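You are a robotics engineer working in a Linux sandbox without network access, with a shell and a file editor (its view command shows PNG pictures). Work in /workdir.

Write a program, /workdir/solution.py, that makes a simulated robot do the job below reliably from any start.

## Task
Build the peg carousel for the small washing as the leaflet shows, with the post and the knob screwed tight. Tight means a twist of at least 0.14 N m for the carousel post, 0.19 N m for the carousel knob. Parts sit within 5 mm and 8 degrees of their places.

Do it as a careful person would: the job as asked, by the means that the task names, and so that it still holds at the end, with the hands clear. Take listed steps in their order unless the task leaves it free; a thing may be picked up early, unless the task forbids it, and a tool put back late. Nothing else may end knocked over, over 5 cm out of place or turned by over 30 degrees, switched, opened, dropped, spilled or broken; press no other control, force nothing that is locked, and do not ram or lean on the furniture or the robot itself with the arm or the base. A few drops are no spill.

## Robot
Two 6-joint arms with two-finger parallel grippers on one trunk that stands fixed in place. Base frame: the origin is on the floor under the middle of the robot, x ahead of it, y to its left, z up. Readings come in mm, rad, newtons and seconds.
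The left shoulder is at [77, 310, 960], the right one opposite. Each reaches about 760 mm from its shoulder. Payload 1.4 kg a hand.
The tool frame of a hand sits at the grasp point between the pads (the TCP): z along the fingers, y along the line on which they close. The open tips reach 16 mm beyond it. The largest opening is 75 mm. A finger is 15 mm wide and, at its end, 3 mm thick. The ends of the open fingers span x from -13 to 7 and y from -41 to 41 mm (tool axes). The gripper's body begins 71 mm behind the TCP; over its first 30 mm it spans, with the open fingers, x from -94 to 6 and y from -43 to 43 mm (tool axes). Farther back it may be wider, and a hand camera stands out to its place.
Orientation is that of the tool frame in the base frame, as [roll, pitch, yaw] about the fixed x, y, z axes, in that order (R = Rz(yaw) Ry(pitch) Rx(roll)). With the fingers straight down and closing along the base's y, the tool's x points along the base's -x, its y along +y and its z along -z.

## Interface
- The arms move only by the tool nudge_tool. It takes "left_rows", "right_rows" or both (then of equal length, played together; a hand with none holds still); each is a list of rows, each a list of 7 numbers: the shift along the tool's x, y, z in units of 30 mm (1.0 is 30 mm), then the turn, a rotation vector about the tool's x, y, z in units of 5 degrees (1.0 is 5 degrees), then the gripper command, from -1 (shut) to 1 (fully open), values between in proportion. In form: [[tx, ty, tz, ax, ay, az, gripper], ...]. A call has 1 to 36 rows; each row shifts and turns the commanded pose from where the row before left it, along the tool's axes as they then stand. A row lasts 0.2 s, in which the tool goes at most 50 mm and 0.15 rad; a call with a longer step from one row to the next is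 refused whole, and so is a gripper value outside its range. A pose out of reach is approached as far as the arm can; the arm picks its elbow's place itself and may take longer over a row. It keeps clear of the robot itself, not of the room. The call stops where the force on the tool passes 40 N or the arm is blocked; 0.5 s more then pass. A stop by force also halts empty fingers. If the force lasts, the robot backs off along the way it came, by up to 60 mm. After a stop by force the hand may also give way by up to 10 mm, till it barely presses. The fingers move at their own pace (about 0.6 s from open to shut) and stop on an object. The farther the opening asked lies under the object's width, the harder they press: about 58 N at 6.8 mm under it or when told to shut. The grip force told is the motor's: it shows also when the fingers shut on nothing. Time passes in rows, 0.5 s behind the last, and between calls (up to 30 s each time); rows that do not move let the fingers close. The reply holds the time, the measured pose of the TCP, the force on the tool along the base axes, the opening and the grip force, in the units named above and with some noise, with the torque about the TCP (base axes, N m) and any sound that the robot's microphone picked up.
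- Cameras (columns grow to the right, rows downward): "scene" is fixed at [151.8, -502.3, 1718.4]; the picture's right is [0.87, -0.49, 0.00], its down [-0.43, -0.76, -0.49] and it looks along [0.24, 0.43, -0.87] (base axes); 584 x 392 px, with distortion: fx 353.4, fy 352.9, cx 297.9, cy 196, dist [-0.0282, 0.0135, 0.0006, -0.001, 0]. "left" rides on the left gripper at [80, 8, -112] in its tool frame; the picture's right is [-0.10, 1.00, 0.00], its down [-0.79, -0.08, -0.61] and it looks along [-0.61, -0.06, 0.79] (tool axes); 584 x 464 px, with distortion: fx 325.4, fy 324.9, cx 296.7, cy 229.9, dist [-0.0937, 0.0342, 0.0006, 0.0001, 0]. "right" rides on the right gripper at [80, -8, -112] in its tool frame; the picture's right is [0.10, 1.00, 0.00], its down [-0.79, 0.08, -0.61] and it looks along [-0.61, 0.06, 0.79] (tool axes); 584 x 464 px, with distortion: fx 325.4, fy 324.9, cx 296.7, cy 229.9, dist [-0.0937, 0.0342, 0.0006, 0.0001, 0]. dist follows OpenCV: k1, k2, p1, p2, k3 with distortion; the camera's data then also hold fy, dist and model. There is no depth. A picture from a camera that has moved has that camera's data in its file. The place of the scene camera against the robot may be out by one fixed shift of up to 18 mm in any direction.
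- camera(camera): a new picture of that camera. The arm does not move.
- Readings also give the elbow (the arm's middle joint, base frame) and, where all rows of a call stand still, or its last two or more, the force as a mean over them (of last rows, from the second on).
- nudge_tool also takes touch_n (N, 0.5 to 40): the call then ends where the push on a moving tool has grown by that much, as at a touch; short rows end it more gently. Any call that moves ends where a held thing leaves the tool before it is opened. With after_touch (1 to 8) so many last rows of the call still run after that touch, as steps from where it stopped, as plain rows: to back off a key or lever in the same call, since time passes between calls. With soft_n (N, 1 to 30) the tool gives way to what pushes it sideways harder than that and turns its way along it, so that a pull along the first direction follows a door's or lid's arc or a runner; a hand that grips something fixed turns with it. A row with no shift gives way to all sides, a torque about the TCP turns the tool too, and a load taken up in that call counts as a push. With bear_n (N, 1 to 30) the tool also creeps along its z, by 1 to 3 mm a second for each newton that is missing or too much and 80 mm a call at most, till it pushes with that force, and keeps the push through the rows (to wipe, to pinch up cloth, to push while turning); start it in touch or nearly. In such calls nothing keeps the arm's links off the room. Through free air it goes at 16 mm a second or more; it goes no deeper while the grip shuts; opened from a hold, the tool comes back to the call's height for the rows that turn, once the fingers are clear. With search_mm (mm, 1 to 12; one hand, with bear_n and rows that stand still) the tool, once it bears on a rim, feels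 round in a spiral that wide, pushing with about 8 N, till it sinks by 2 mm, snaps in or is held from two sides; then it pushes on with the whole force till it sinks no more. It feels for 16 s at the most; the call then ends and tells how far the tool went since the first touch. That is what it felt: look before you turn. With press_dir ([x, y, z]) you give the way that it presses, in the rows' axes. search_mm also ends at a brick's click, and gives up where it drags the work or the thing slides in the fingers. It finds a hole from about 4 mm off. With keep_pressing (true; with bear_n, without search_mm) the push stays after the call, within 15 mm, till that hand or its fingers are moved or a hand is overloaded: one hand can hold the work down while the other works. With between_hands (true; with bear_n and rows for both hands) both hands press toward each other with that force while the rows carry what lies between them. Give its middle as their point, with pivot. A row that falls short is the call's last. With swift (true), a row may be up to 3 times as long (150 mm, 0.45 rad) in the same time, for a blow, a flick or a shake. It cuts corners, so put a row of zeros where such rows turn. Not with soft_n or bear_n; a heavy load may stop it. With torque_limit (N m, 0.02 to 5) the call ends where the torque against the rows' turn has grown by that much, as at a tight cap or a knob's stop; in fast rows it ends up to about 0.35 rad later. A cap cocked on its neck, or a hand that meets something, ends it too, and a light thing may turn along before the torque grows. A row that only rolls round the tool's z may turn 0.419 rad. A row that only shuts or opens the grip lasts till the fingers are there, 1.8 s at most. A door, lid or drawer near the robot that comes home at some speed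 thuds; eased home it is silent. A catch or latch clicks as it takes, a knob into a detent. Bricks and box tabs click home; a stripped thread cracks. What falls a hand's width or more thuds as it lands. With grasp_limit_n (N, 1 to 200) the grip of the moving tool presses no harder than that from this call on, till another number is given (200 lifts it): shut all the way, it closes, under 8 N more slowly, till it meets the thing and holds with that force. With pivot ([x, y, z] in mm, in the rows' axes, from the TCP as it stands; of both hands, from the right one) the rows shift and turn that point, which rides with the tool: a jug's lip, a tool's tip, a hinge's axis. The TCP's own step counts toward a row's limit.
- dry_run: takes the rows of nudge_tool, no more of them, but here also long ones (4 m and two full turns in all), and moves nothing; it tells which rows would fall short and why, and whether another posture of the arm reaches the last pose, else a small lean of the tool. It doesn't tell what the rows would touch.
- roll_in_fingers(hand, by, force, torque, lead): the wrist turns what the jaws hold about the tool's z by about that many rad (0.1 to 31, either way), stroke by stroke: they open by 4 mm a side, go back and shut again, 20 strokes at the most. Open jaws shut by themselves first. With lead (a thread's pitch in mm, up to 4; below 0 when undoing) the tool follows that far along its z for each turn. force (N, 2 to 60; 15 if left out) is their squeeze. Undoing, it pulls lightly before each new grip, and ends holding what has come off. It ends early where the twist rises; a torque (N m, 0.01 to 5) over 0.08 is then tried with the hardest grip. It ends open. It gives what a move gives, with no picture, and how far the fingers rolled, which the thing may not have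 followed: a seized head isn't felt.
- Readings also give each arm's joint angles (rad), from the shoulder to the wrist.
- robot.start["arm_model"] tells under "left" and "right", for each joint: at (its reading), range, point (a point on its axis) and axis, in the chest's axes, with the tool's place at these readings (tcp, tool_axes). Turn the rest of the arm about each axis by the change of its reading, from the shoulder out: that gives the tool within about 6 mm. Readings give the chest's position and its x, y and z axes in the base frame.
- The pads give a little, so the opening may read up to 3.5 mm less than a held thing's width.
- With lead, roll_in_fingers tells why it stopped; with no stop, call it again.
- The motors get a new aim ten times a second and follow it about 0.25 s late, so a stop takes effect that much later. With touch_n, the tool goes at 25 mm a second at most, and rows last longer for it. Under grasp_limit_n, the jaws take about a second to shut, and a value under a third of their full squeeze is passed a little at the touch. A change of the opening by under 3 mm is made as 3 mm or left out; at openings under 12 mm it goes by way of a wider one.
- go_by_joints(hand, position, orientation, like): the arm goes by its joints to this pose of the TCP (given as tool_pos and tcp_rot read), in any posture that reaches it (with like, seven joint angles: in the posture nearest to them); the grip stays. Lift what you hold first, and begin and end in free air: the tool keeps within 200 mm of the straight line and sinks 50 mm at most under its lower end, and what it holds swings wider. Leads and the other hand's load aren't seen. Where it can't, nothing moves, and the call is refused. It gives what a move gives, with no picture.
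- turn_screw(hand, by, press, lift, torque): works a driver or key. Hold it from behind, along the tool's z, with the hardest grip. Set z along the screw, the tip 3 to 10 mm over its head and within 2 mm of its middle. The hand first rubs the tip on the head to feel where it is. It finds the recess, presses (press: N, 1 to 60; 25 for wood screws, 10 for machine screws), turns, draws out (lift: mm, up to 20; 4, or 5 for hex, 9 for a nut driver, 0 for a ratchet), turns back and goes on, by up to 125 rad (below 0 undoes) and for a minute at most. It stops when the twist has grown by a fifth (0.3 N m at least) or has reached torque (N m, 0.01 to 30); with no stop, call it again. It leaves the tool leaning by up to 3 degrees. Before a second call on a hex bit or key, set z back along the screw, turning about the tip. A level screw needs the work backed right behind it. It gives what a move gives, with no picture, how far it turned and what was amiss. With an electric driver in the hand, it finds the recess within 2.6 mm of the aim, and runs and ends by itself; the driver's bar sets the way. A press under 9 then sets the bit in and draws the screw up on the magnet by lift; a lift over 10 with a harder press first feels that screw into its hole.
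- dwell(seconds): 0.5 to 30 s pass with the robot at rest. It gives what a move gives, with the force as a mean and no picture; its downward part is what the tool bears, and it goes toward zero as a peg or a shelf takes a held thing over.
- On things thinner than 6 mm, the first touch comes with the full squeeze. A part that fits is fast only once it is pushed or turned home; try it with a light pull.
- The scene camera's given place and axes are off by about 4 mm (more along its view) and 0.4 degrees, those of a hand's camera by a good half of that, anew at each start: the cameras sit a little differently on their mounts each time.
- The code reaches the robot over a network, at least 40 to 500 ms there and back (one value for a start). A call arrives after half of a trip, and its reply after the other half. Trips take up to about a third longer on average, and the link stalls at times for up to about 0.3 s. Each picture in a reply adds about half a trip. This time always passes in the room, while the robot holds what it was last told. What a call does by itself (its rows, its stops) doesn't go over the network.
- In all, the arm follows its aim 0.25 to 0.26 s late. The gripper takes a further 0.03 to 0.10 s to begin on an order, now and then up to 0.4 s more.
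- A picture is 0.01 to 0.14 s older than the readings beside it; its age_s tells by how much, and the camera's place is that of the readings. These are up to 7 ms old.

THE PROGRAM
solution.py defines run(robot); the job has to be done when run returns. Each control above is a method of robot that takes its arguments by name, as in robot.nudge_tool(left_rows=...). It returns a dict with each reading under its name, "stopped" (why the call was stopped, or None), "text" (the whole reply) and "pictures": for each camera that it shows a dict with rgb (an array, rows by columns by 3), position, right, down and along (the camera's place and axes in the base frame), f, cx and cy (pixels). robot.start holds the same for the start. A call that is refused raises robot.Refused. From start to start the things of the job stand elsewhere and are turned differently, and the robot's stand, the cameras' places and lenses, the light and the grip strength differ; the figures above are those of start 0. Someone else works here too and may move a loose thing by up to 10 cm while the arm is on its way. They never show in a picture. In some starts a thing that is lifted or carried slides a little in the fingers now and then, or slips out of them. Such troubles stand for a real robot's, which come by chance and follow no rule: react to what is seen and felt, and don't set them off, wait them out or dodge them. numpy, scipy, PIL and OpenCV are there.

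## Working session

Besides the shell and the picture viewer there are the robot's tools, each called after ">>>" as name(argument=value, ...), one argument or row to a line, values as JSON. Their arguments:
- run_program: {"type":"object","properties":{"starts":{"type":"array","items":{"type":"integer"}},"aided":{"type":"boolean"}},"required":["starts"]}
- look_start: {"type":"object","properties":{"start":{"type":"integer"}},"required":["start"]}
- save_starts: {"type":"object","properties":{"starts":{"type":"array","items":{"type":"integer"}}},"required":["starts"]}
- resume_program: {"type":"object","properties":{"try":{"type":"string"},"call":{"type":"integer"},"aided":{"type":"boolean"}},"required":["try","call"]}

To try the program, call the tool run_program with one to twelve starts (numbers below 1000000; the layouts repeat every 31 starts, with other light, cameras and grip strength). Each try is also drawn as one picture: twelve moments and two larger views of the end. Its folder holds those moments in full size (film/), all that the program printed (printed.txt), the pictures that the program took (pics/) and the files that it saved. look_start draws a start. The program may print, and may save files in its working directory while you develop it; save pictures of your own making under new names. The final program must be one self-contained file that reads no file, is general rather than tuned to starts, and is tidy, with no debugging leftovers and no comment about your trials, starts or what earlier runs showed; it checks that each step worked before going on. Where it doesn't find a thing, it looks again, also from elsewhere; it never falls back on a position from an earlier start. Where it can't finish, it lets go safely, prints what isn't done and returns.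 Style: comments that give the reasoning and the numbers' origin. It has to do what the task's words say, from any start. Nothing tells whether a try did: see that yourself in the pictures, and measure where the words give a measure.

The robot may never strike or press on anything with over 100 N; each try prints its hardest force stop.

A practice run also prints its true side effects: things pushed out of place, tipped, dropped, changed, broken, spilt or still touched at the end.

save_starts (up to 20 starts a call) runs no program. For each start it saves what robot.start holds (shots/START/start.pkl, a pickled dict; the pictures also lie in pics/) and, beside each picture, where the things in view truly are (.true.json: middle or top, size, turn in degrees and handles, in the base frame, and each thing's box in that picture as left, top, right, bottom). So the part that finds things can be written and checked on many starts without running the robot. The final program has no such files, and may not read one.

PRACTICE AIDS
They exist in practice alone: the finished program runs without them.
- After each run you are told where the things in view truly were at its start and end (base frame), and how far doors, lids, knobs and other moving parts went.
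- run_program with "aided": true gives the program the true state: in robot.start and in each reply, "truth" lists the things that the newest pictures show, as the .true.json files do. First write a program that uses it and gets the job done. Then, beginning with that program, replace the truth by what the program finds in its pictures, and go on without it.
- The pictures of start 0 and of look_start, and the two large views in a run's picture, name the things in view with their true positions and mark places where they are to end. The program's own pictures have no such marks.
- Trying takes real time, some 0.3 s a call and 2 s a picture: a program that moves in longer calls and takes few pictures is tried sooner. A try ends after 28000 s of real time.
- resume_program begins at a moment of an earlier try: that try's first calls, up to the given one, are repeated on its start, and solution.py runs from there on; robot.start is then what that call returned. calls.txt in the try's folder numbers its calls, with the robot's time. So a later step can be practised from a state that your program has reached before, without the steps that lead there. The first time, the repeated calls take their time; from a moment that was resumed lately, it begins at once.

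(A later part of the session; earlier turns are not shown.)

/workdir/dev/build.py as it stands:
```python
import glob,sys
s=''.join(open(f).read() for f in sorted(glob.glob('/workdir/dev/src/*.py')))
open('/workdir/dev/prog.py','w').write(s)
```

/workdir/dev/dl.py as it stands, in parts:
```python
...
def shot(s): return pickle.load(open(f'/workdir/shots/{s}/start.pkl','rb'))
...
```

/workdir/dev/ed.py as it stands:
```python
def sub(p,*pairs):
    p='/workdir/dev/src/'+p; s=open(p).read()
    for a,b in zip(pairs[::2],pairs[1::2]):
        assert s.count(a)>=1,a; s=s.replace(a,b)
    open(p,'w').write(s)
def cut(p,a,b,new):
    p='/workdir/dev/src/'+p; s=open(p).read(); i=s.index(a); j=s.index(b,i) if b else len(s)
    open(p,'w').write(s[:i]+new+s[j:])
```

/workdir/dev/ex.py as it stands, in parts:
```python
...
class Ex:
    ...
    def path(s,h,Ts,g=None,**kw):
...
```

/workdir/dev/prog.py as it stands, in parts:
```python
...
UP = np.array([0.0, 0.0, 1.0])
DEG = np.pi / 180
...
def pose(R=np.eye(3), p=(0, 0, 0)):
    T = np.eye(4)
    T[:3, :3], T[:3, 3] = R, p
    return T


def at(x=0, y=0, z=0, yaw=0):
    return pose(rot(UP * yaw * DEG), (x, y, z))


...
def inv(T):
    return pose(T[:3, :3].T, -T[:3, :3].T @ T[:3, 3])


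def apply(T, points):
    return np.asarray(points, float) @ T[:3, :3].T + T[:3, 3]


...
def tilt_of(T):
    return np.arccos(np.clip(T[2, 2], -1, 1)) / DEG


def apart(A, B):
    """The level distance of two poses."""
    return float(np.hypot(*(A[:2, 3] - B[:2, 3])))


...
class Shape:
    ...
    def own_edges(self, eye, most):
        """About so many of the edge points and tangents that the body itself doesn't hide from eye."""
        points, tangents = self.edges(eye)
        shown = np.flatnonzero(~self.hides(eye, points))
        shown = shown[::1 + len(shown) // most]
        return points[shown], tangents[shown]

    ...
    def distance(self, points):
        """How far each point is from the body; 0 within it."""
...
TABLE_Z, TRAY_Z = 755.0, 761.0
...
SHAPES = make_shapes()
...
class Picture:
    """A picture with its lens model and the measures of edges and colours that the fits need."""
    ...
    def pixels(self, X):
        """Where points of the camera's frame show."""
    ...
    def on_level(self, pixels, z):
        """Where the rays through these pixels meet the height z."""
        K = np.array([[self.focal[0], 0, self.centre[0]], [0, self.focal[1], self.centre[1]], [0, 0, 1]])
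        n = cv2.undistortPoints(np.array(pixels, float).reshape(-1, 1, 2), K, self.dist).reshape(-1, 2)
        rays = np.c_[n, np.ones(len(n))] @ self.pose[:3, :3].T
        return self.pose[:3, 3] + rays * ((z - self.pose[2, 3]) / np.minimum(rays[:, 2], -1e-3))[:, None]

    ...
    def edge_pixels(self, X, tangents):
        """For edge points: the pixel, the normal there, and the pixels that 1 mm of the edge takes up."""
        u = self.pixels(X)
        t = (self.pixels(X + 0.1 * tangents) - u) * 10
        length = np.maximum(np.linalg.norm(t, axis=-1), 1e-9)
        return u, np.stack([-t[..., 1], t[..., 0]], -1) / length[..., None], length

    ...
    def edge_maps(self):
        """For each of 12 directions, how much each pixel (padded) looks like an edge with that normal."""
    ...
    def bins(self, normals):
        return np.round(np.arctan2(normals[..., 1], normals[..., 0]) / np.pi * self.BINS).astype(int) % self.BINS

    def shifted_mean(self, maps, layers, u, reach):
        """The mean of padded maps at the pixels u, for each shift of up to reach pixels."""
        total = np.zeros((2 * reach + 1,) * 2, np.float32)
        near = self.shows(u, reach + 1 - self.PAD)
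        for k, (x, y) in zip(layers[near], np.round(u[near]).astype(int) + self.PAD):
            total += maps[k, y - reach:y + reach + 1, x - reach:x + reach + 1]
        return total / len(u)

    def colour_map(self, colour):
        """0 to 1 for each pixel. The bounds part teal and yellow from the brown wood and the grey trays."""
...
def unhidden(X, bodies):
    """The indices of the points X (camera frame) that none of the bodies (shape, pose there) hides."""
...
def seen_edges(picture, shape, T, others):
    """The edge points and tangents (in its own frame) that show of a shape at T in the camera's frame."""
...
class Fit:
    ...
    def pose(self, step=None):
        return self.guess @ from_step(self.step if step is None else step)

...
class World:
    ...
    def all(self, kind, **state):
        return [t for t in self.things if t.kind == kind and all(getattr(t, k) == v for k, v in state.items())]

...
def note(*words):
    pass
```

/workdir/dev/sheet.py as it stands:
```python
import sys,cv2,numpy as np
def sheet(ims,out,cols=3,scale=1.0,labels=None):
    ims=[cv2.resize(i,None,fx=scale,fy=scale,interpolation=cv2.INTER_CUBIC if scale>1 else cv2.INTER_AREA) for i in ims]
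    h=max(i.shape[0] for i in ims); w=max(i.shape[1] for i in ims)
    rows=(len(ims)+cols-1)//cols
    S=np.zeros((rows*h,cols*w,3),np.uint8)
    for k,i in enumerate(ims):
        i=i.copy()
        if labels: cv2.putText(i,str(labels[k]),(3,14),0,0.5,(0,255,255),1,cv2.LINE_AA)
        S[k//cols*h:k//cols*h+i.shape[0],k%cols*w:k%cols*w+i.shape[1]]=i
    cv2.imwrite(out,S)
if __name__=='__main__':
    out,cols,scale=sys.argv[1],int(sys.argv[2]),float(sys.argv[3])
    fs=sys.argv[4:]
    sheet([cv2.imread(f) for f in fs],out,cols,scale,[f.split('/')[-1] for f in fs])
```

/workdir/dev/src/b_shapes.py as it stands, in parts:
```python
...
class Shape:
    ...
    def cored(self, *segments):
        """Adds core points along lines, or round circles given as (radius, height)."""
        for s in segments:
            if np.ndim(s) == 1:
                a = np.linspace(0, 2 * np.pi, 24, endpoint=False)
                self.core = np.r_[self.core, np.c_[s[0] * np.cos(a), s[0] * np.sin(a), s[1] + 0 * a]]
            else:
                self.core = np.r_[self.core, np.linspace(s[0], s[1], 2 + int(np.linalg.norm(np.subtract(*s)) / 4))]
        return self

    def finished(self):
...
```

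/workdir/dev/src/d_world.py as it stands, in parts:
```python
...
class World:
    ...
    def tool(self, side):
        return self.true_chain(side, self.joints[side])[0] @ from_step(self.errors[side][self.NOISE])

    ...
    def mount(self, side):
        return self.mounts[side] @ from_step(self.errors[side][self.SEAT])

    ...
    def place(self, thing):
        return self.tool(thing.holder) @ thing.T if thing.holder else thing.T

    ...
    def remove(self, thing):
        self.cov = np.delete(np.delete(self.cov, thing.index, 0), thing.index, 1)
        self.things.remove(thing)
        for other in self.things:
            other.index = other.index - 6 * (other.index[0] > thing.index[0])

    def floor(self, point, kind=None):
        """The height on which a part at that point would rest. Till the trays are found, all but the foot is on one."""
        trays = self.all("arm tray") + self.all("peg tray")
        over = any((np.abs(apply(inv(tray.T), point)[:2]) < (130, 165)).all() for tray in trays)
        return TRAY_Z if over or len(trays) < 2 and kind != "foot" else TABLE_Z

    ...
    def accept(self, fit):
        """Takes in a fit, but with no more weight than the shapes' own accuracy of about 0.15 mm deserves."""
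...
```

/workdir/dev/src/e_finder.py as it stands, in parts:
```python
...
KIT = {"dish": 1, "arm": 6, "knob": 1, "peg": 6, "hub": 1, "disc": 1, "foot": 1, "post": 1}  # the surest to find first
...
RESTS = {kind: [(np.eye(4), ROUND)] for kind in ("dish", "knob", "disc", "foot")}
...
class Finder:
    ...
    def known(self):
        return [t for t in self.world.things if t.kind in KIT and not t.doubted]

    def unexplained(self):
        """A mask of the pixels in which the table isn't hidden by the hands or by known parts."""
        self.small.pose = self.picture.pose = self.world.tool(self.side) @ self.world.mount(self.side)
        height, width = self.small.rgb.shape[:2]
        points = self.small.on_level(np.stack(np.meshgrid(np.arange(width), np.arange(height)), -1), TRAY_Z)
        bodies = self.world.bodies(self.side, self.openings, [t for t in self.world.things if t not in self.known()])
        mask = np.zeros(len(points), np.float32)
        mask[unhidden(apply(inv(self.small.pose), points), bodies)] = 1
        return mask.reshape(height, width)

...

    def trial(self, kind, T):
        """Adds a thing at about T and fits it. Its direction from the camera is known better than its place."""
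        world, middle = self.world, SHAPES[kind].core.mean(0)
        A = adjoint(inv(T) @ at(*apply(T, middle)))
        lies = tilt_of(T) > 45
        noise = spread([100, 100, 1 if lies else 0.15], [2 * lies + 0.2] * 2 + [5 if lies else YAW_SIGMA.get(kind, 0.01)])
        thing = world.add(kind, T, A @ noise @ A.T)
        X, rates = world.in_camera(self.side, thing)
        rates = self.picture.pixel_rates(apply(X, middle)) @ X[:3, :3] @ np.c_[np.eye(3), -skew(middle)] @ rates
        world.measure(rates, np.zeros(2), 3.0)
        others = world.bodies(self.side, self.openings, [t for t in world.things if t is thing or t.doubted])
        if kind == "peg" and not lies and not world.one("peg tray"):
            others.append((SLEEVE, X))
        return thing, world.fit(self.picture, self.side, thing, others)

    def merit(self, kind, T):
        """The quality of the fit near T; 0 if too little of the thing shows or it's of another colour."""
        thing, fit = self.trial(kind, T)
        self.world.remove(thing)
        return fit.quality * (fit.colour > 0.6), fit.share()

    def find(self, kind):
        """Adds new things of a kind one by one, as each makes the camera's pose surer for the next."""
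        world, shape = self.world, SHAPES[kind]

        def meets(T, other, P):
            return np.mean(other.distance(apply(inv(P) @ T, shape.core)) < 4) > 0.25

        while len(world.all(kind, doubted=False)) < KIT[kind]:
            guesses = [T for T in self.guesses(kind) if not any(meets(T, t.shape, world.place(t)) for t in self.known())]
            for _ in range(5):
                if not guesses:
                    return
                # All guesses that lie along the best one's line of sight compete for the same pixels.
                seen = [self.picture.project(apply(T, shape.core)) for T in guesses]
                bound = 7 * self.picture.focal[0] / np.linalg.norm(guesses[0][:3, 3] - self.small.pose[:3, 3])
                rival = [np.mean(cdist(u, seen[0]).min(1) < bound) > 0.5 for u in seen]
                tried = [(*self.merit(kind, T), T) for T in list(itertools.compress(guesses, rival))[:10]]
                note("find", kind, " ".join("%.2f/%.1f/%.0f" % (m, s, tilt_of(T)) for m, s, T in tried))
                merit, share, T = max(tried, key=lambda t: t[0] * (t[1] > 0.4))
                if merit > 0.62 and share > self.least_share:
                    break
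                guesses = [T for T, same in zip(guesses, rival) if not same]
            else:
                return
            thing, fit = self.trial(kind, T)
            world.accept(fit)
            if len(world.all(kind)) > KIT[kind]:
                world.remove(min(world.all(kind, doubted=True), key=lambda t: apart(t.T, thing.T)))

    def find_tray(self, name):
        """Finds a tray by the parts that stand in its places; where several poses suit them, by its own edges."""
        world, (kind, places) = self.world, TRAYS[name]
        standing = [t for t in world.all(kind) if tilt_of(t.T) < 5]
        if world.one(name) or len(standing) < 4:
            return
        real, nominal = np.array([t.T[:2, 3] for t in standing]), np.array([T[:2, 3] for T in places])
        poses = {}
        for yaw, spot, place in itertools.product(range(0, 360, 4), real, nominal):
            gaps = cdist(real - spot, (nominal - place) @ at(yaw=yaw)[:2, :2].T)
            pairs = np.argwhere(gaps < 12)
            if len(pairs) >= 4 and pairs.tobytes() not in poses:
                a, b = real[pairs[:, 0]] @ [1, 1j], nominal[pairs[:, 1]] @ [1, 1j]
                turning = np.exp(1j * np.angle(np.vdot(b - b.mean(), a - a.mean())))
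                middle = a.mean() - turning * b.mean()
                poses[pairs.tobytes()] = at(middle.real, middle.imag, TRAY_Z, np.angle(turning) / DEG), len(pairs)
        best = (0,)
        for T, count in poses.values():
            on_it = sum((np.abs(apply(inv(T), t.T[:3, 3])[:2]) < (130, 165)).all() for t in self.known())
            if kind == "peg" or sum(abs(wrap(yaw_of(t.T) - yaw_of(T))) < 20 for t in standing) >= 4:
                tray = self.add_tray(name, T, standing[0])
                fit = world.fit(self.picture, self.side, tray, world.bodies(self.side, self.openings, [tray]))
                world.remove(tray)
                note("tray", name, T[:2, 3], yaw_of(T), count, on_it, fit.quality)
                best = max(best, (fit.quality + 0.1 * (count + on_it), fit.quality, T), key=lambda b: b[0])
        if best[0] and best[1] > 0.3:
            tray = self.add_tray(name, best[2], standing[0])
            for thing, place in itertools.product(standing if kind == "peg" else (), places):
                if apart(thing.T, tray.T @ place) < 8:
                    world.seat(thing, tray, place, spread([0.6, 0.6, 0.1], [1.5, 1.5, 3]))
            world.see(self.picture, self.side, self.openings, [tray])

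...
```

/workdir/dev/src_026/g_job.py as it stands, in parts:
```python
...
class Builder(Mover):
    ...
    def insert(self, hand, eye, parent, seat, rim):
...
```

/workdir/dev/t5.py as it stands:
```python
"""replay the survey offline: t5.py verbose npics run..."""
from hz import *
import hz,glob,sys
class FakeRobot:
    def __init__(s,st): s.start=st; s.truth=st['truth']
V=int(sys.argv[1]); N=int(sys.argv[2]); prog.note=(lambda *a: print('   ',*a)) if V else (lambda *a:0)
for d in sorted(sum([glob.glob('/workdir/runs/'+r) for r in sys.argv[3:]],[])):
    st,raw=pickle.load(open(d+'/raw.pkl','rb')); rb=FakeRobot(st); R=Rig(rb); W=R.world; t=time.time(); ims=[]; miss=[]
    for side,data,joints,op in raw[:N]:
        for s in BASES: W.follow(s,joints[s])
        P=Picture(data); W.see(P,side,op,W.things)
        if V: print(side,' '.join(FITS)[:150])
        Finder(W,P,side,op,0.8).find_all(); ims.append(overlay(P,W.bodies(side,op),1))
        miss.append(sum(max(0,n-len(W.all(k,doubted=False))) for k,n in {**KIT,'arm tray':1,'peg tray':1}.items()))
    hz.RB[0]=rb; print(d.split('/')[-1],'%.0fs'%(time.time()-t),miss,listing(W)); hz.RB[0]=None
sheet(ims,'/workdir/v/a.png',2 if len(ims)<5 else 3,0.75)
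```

View /workdir/v/a.png

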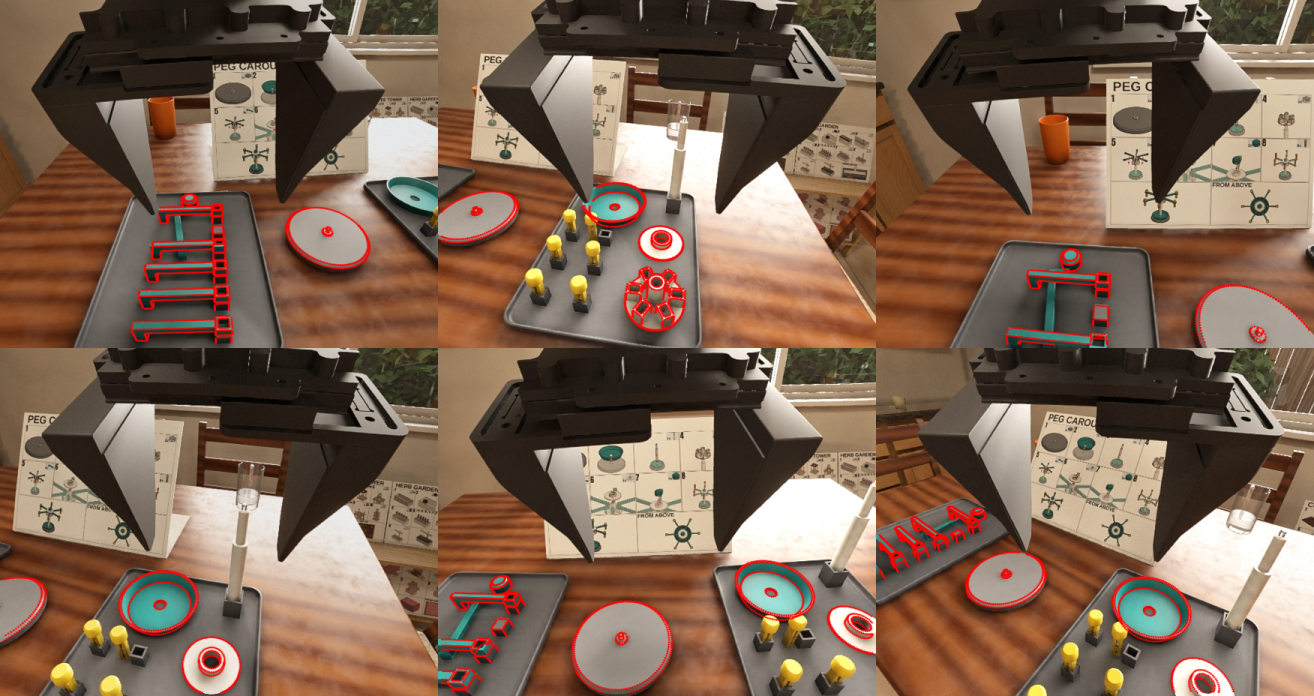

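```bash
cd /workdir/dev; cat > /tmp/e.py <<'EOF'
import sys; sys.path.insert(0,'/workdir/dev')
from ed import *
cut('e_finder.py','    def unexplained','    def trial','''    def prepare(self, kind):
        """Maps of the kind's colour and of edges, kept to where the table isn't hidden by the hands or by known parts."""
        small = self.small
        small.pose = self.world.tool(self.side) @ self.world.mount(self.side)
        height, width = small.rgb.shape[:2]
        points = small.on_level(np.stack(np.meshgrid(np.arange(width), np.arange(height)), -1), TRAY_Z)
        bodies = self.world.bodies(self.side, self.openings, [t for t in self.world.things if t not in self.known()])
        free = np.zeros((height, width), np.float32)
        free.flat[unhidden(apply(inv(small.pose), points), bodies)] = 1
        self.tints = np.pad(small.colour_map(SHAPES[kind].colour) * free, small.PAD)[None]
        self.edges = small.edge_maps() * np.pad(cv2.dilate(free, np.ones((3, 3))), small.PAD)

    def matches(self, kind, pixel, reach):
        """For each way to rest, the best (score, pixel, pose) of a part whose middle shows within reach of a pixel."""
        shape, small, found = SHAPES[kind], self.small, []

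        def resting(u, yaw):
            spot = small.on_level(u, TRAY_Z + middle[2])[0]
            return at(*small.on_level(u, self.world.floor(spot, kind) + middle[2])[0], yaw) @ at(*-middle) @ rest

        for rest, yaws in RESTS[kind]:
            middle, best = apply(rest, shape.core.mean(0)), (0,)
            frame = inv(small.pose) @ resting(pixel, 0) @ inv(rest) @ at(*middle)
            for yaw in yaws:
                T = frame @ at(yaw=yaw) @ at(*-middle) @ rest
                u = small.pixels(apply(T, shape.core))
                share = small.shifted_mean(self.tints, np.zeros(len(u), int), u, reach)
                if share.max() > 0.5:
                    points, tangents = shape.own_edges(inv(T)[:3, 3], 100)
                    u, normals, _ = small.edge_pixels(apply(T, points), tangents @ T[:3, :3].T)
                    scores = small.shifted_mean(self.edges, small.bins(normals), u, reach) * share
                    shift = np.array(np.unravel_index(scores.argmax(), scores.shape))[::-1] - reach
                    best = max(best, (scores.max(), pixel + shift, yaw), key=lambda b: b[0])
            if best[0] > 0.2:
                found.append((*best[:2], resting(*best[1:])))
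        return found

    def guesses(self, kind):
        """The matches of all cells that hold some of the kind's colour and are near enough to tell, the best first."""
        small, reach, found = self.small, self.CELL, []
        for y, x in itertools.product(*(range(reach, n + reach, 2 * reach) for n in small.rgb.shape[:2])):
            around = self.tints[0, y + small.PAD - 2 * reach:, x + small.PAD - 2 * reach:][:4 * reach, :4 * reach]
            if np.linalg.norm(small.on_level((x, y), TRAY_Z)[0] - small.pose[:3, 3]) < 620 and around.sum() > 12:
                found += self.matches(kind, np.array([x, y]), reach)
        return sorted(found, key=lambda f: -f[0])

''')
cut('e_finder.py','    def merit','    def find_tray','''    def merit(self, kind, T):
        """The quality of the fit near T, 0 if it's of another colour; and how much of it is in the open."""
        thing, fit = self.trial(kind, T)
        self.world.remove(thing)
        hands = self.world.bodies(self.side, self.openings, self.world.things)
        in_view = len(seen_edges(self.picture, thing.shape, fit.pose(), hands)[0]) / max(fit.count, 1)
        return fit.quality * (fit.colour > 0.6 and fit.share() > 0.35), fit.share() * in_view

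    def find(self, kind):
        """Adds new things of a kind one by one, as each makes the camera's pose surer for the next."""
        world, core, done = self.world, SHAPES[kind].core, []

        def taken(T):
            return any(np.mean(t.shape.distance(apply(inv(world.place(t)) @ T, core)) < 3) > 0.25 for t in self.known())

        if len(world.all(kind, doubted=False)) == KIT[kind]:
            return
        self.prepare(kind)
        for _, pixel, _ in self.guesses(kind):
            if len(world.all(kind, doubted=False)) == KIT[kind] or len(done) > KIT[kind] + 5:
                return
            if any(np.linalg.norm(pixel - u) < 5 for u in done):
                continue
            tried = [(*self.merit(kind, T), T) for _, _, T in self.matches(kind, pixel, 5) if not taken(T)]
            if not tried:
                continue
            done.append(pixel)
            note("find", kind, pixel, " ".join("%.2f/%.1f/%.0f" % (m, s, tilt_of(T)) for m, s, T in tried))
            merit, share, T = max(tried, key=lambda t: t[0])
            if merit > 0.66 and share > self.least_share:
                thing, fit = self.trial(kind, T)
                world.accept(fit)
                if len(world.all(kind)) > KIT[kind]:
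                    world.remove(min(world.all(kind, doubted=True), key=lambda t: apart(t.T, thing.T)))
                self.prepare(kind)

''')
EOF
python3 /tmp/e.py; python3 build.py; python3 t5.py 1 2 027_start2 | cut -c1-170;python3 t5.py 0 6 027_start1
```

```text
left fing 0.92/2.1
    find arm [173  52] 0.65/1.0/0 0.95/1.0/0 0.65/1.0/10 0.90/1.0/10 0.50/1.0/90 0.78/1.0/90 0.68/1.0/90 0.48/1.0/90
    find arm [178  13] 0.61/1.0/0 0.91/1.0/0 0.59/1.0/10 0.82/1.0/10 0.57/1.0/90 0.71/0.9/90 0.63/0.9/90 0.63/1.0/90
    find arm [174  68] 0.61/1.0/0 0.92/1.0/0 0.64/1.0/10 0.83/1.0/10 0.63/1.0/90 0.72/1.0/90 0.70/1.0/90 0.62/1.0/90
    find arm [166  35] 0.61/1.0/0 0.61/1.0/0 0.58/1.0/10 0.78/1.0/10 0.55/1.0/90 0.65/1.0/90 0.65/1.0/90 0.64/1.0/90
    find arm [164  68] 0.63/1.0/90
    find arm [160  91] 0.68/0.9/0 0.65/1.0/0 0.66/1.0/10 0.64/1.0/10 0.53/1.0/90 0.59/1.0/90 0.64/1.0/90 0.63/1.0/90
    find arm [21 95] 0.28/0.9/0 0.00/1.0/0 0.00/1.0/10 0.00/1.0/10 0.41/1.0/90 0.35/1.0/90 0.30/1.0/90 0.00/0.8/90
    find arm [11 96] 0.36/0.7/0 0.30/0.9/0 0.36/0.8/10 0.31/0.9/10 0.27/0.9/90 0.33/0.7/90 0.30/0.9/90 0.28/0.9/90
    find knob [165  96] 0.92/1.0/0
    find hub [83 82] 0.14/1.0/0
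    find hub [63 71] 0.14/1.0/0
    find hub [136  88] 0.19/1.0/0
    find disc [59 96] 0.25/1.0/0
    find disc [74 65] 0.18/1.0/0
    find foot [73 76] 0.89/1.0/0
right fing 0.95/4.2 foot 0.90/14.6
    find dish [174  90] 0.72/0.9/0
    find peg [189  70] 0.83/1.0/0 0.61/1.0/85 0.61/1.0/84
    find peg [226  45] 0.89/1.0/0 0.48/1.0/85 0.47/1.0/84
    find peg [197  40] 0.89/1.0/0 0.41/1.0/85 0.37/1.0/84
    find peg [203  86] 0.75/1.0/0 0.47/1.0/85 0.00/1.0/84
    find peg [213  74] 0.76/1.0/0 0.57/1.0/85 0.45/1.0/84
    find hub [147  36] 0.85/1.0/0
    find disc [143  70] 0.76/1.0/0
    tray peg tray [407.18 112.36] 1.9107002078348998 4 7 0.39373992698363774
    tray peg tray [409.24  50.4 ] 1.9107002078348994 4 8 0.4505319502076246
    tray peg tray [313.06  80.  ] 91.89363022071466 4 5 0.8306993723109
    tray peg tray [313.08  80.1 ] 91.83277446832494 4 5 0.8289872560409371
    tray peg tray [251.04  77.94] 91.91070020783489 4 4 0.6701298822913417
    tray peg tray [313.06  80.02] 91.88468443161197 5 5 0.8298820114511992
    tray peg tray [285.46 -78.2 ] -178.0892997921651 4 5 0.48564112706783763
    tray peg tray [283.4  -16.23] -178.0892997921651 4 5 0.4421332683477595
    tray peg tray [441.62 -43.82] -88.10636977928536 4 8 0.8197554182303987
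    tray peg tray [441.51 -43.85] -88.16722553167506 4 8 0.8195188880594042
    tray peg tray [441.6  -43.82] -88.11531556838803 5 8 0.8197975244040144
    tray peg tray [379.64 -45.84] -88.0892997921651 4 8 0.6068079692877801
027_start2 10s [13, 3] arm:5 arm:4 arm:6 arm(10):13!T arm:9 knob foot:6 dish:5 peg:5 peg:6 peg:6 peg:5 peg:5 hub:6 disc:5 peg tray post
027_start1 13s [13, 8, 6, 2, 2, 2] arm:6 arm:5 arm:5 arm(10):6 arm(93):23 knob foot:5 dish:4 peg:3 peg:4 hub:5 disc:4 arm:6 arm tray peg:4 peg:4 peg tray post
```

```bash
cd /workdir/dev; cat > /tmp/e.py <<'EOF'
import sys; sys.path.insert(0,'/workdir/dev')
from ed import *
sub('e_finder.py','apply(rest, shape.core.mean(0))','apply(rest, shape.middle)','SHAPES[kind].core.mean(0)','SHAPES[kind].middle',
'if merit > 0.66 and share','if merit > (0.78 if kind == "arm" else 0.66) and share',
'''            if len(pairs) >= 4 and pairs.tobytes() not in poses:''','''            if len(pairs) >= 4:''',
'''poses[pairs.tobytes()] = at(middle.real, middle.imag, TRAY_Z, np.angle(turning) / DEG), len(pairs)''',
'''T = at(middle.real, middle.imag, TRAY_Z, np.angle(turning) / DEG)
                poses[pairs.tobytes()] = T, len(pairs)''',
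'''        for T, count in poses.values():
''','''        most = max((count for _, count in poses.values()), default=0)
        for T, count in (p for p in poses.values() if p[1] == most):
''','0.1 * (count + on_it)','0.1 * on_it')
sub('b_shapes.py','''                self.core = np.r_[self.core, np.linspace(s[0], s[1], 2 + int(np.linalg.norm(np.subtract(*s)) / 4))]
''','''                self.core = np.r_[self.core, np.linspace(s[0], s[1], 2 + int(np.linalg.norm(np.subtract(*s)) / 4))]
        self.middle = UP * np.median(self.core[:, 2])
''')
EOF
python3 /tmp/e.py; python3 build.py; python3 t5.py 1 6 027_start1 | cut -c1-150 | grep -v "find hub\|find disc"
```

```text
left fing 0.94/1.4
    find arm [159  68] 0.67/1.0/0 0.85/1.0/0 0.68/1.0/10 0.92/1.0/10 0.63/1.0/90 0.74/1.0/90 0.68/1.0/90 0.61/1.0/90
    find arm [140  82] 0.71/1.0/0 0.91/1.0/0 0.67/1.0/10 0.71/1.0/10 0.58/1.0/90 0.75/1.0/90 0.69/1.0/90 0.66/1.0/90
    find arm [129  38] 0.66/1.0/0 0.96/1.0/0 0.66/1.0/10 0.76/1.0/10 0.60/1.0/90 0.73/1.0/90 0.68/1.0/90 0.65/1.0/90
    find arm [126  17] 0.62/1.0/0 0.93/1.0/0 0.62/1.0/10 0.73/1.0/10 0.64/1.0/90 0.69/0.9/90 0.66/1.0/90 0.63/1.0/90
    find arm [171  50] 0.46/1.0/0 0.45/1.0/0 0.53/1.0/10 0.44/1.0/10 0.67/1.0/90 0.71/1.0/90 0.88/1.0/90 0.61/1.0/90
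    find knob [145  99] 0.86/1.0/0
    find foot [44 87] 0.90/1.0/0
right fing 0.90/2.5 foot 0.90/41.2
    find dish [144  98] 0.72/1.0/0
    find peg [181  46] 0.85/1.0/0 0.42/1.0/85 0.42/1.0/84
    find peg [151  42] 0.75/1.0/0 0.47/1.0/85 0.54/1.0/84
    find peg [169  88] 0.00/1.0/0 0.00/1.0/85 0.00/1.0/84
    find peg [148  66] 0.00/1.0/0 0.00/1.0/85 0.00/1.0/84
    find peg [146  80] 0.00/1.0/85 0.00/1.0/84
left fing 0.88/0.1 arm 0.93/2.7 arm 0.93/0.2 foot 0.92/0.7 knob 0.84/0.4 arm 0.88/0.3
    find arm [131  45] 0.63/1.0/0 0.93/1.0/0 0.66/1.0/10 0.75/1.0/10 0.58/1.0/90 0.71/1.0/90 0.69/1.0/90 0.63/1.0/90
    tray arm tray [429.17 447.14] -90.96093898696981 4 7 0.8381872286310451
right fing 0.93/0.0 dish 0.81/7.9 foot 0.90/3.7 disc 0.87/1.3
    find peg [170  40] 0.84/1.0/0 0.36/1.0/85 0.34/1.0/84
    find peg [140  32] 0.72/1.0/0 0.39/1.0/85 0.41/1.0/84
    find peg [184  12] 0.80/0.5/0 0.36/1.0/85 0.33/1.0/84
    tray peg tray [321.51 -22.49] 84.40636919003923 4 4 0.7484033450576452
    tray peg tray [ 432.84 -162.01] -95.59363080996077 4 7 0.7446853157750914
left fing 0.78/0.0 foot 0.85/6.0 dish 0.67/5.8 peg t 0.65/0.6 arm 0.89/2.0 arm 0.87/0.2 arm t 0.59/0.1 arm 0.90/0.2 peg 0.84/0.1 knob 0.82/0.2 arm 0.7
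    find peg [ 4 32] 0.82/0.8/0 0.44/0.8/85 0.54/0.8/84
right fing 0.90/0.0 dish 0.84/2.5 foot 0.89/1.3 arm t 0.69/0.8 arm 0.80/0.9 arm 0.80/0.2 arm 0.84/0.1 arm 0.73/0.2 peg t 0.88/0.1 arm 0.79/0.1 arm 0.8
    find peg [103   4] 0.00/0.2/0 0.33/0.8/85 0.61/0.9/84
027_start1 12s [13, 8, 6, 2, 2, 2] arm(10):8 arm:8 arm:7 arm:7 arm(91):9 knob foot:5 dish:4 peg:4 peg:2 hub:4 disc:4 arm:8 arm tray peg:4 peg:4 peg tr
```

View /workdir/v/a.png

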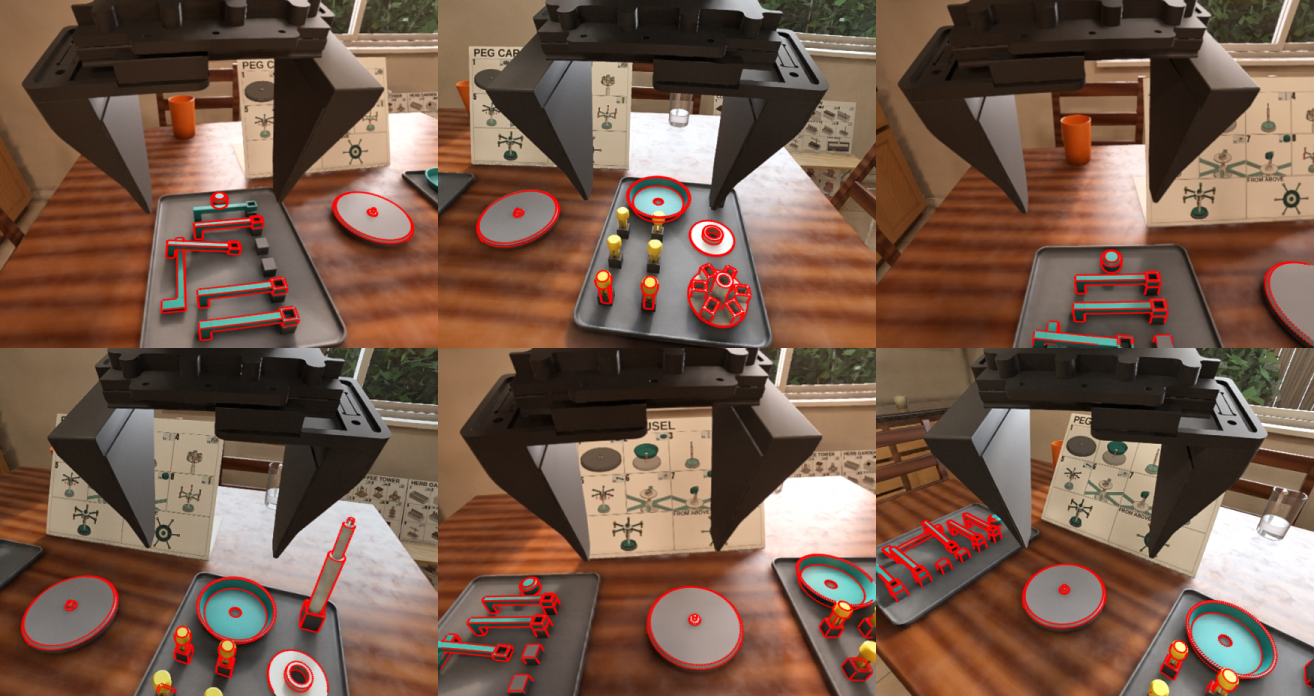

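```bash
cd /workdir/dev; cat > /tmp/t.py <<'EOF'
import sys; sys.path.insert(0,'/workdir/dev')
from dl import *
ims=[]
st,raw=pickle.load(open('/workdir/runs/027_start1/raw.pkl','rb'))
P=Picture(raw[1][1]); print([P.rgb[y*2,x*2] for x,y in ((169,88),(148,66),(181,46),(176,68))])
def cm(P):
    r,g,b=cv2.split(P.smooth+4)
    y=np.clip(np.minimum((g-b)/g-0.2,g/r-0.66)*12,0,1)*np.clip(((g-b)/g-0.2)-1.2*(0.93-g/r)+0.08,0,1/12)*12
    return np.dstack([P.colour_map('teal'),y,P.colour_map('yellow')])
ps=[P]+[Picture(shot(s)['pictures']['right']) for s in (3,7,11,13,17,21,25,28)]
for P in ps:
    ims+=[P.rgb[::-1,::-1,::-1][130:],(cm(P)*255).astype(np.uint8)[::-1,::-1][130:]]
sheet(ims,'/workdir/v/a.png',4,.55)
EOF
python3 /tmp/t.py
```

```text
[array([197, 150,  28], dtype=uint8), array([200, 165,  56], dtype=uint8), array([254, 244, 122], dtype=uint8), array([195, 144,  25], dtype=uint8)]
```

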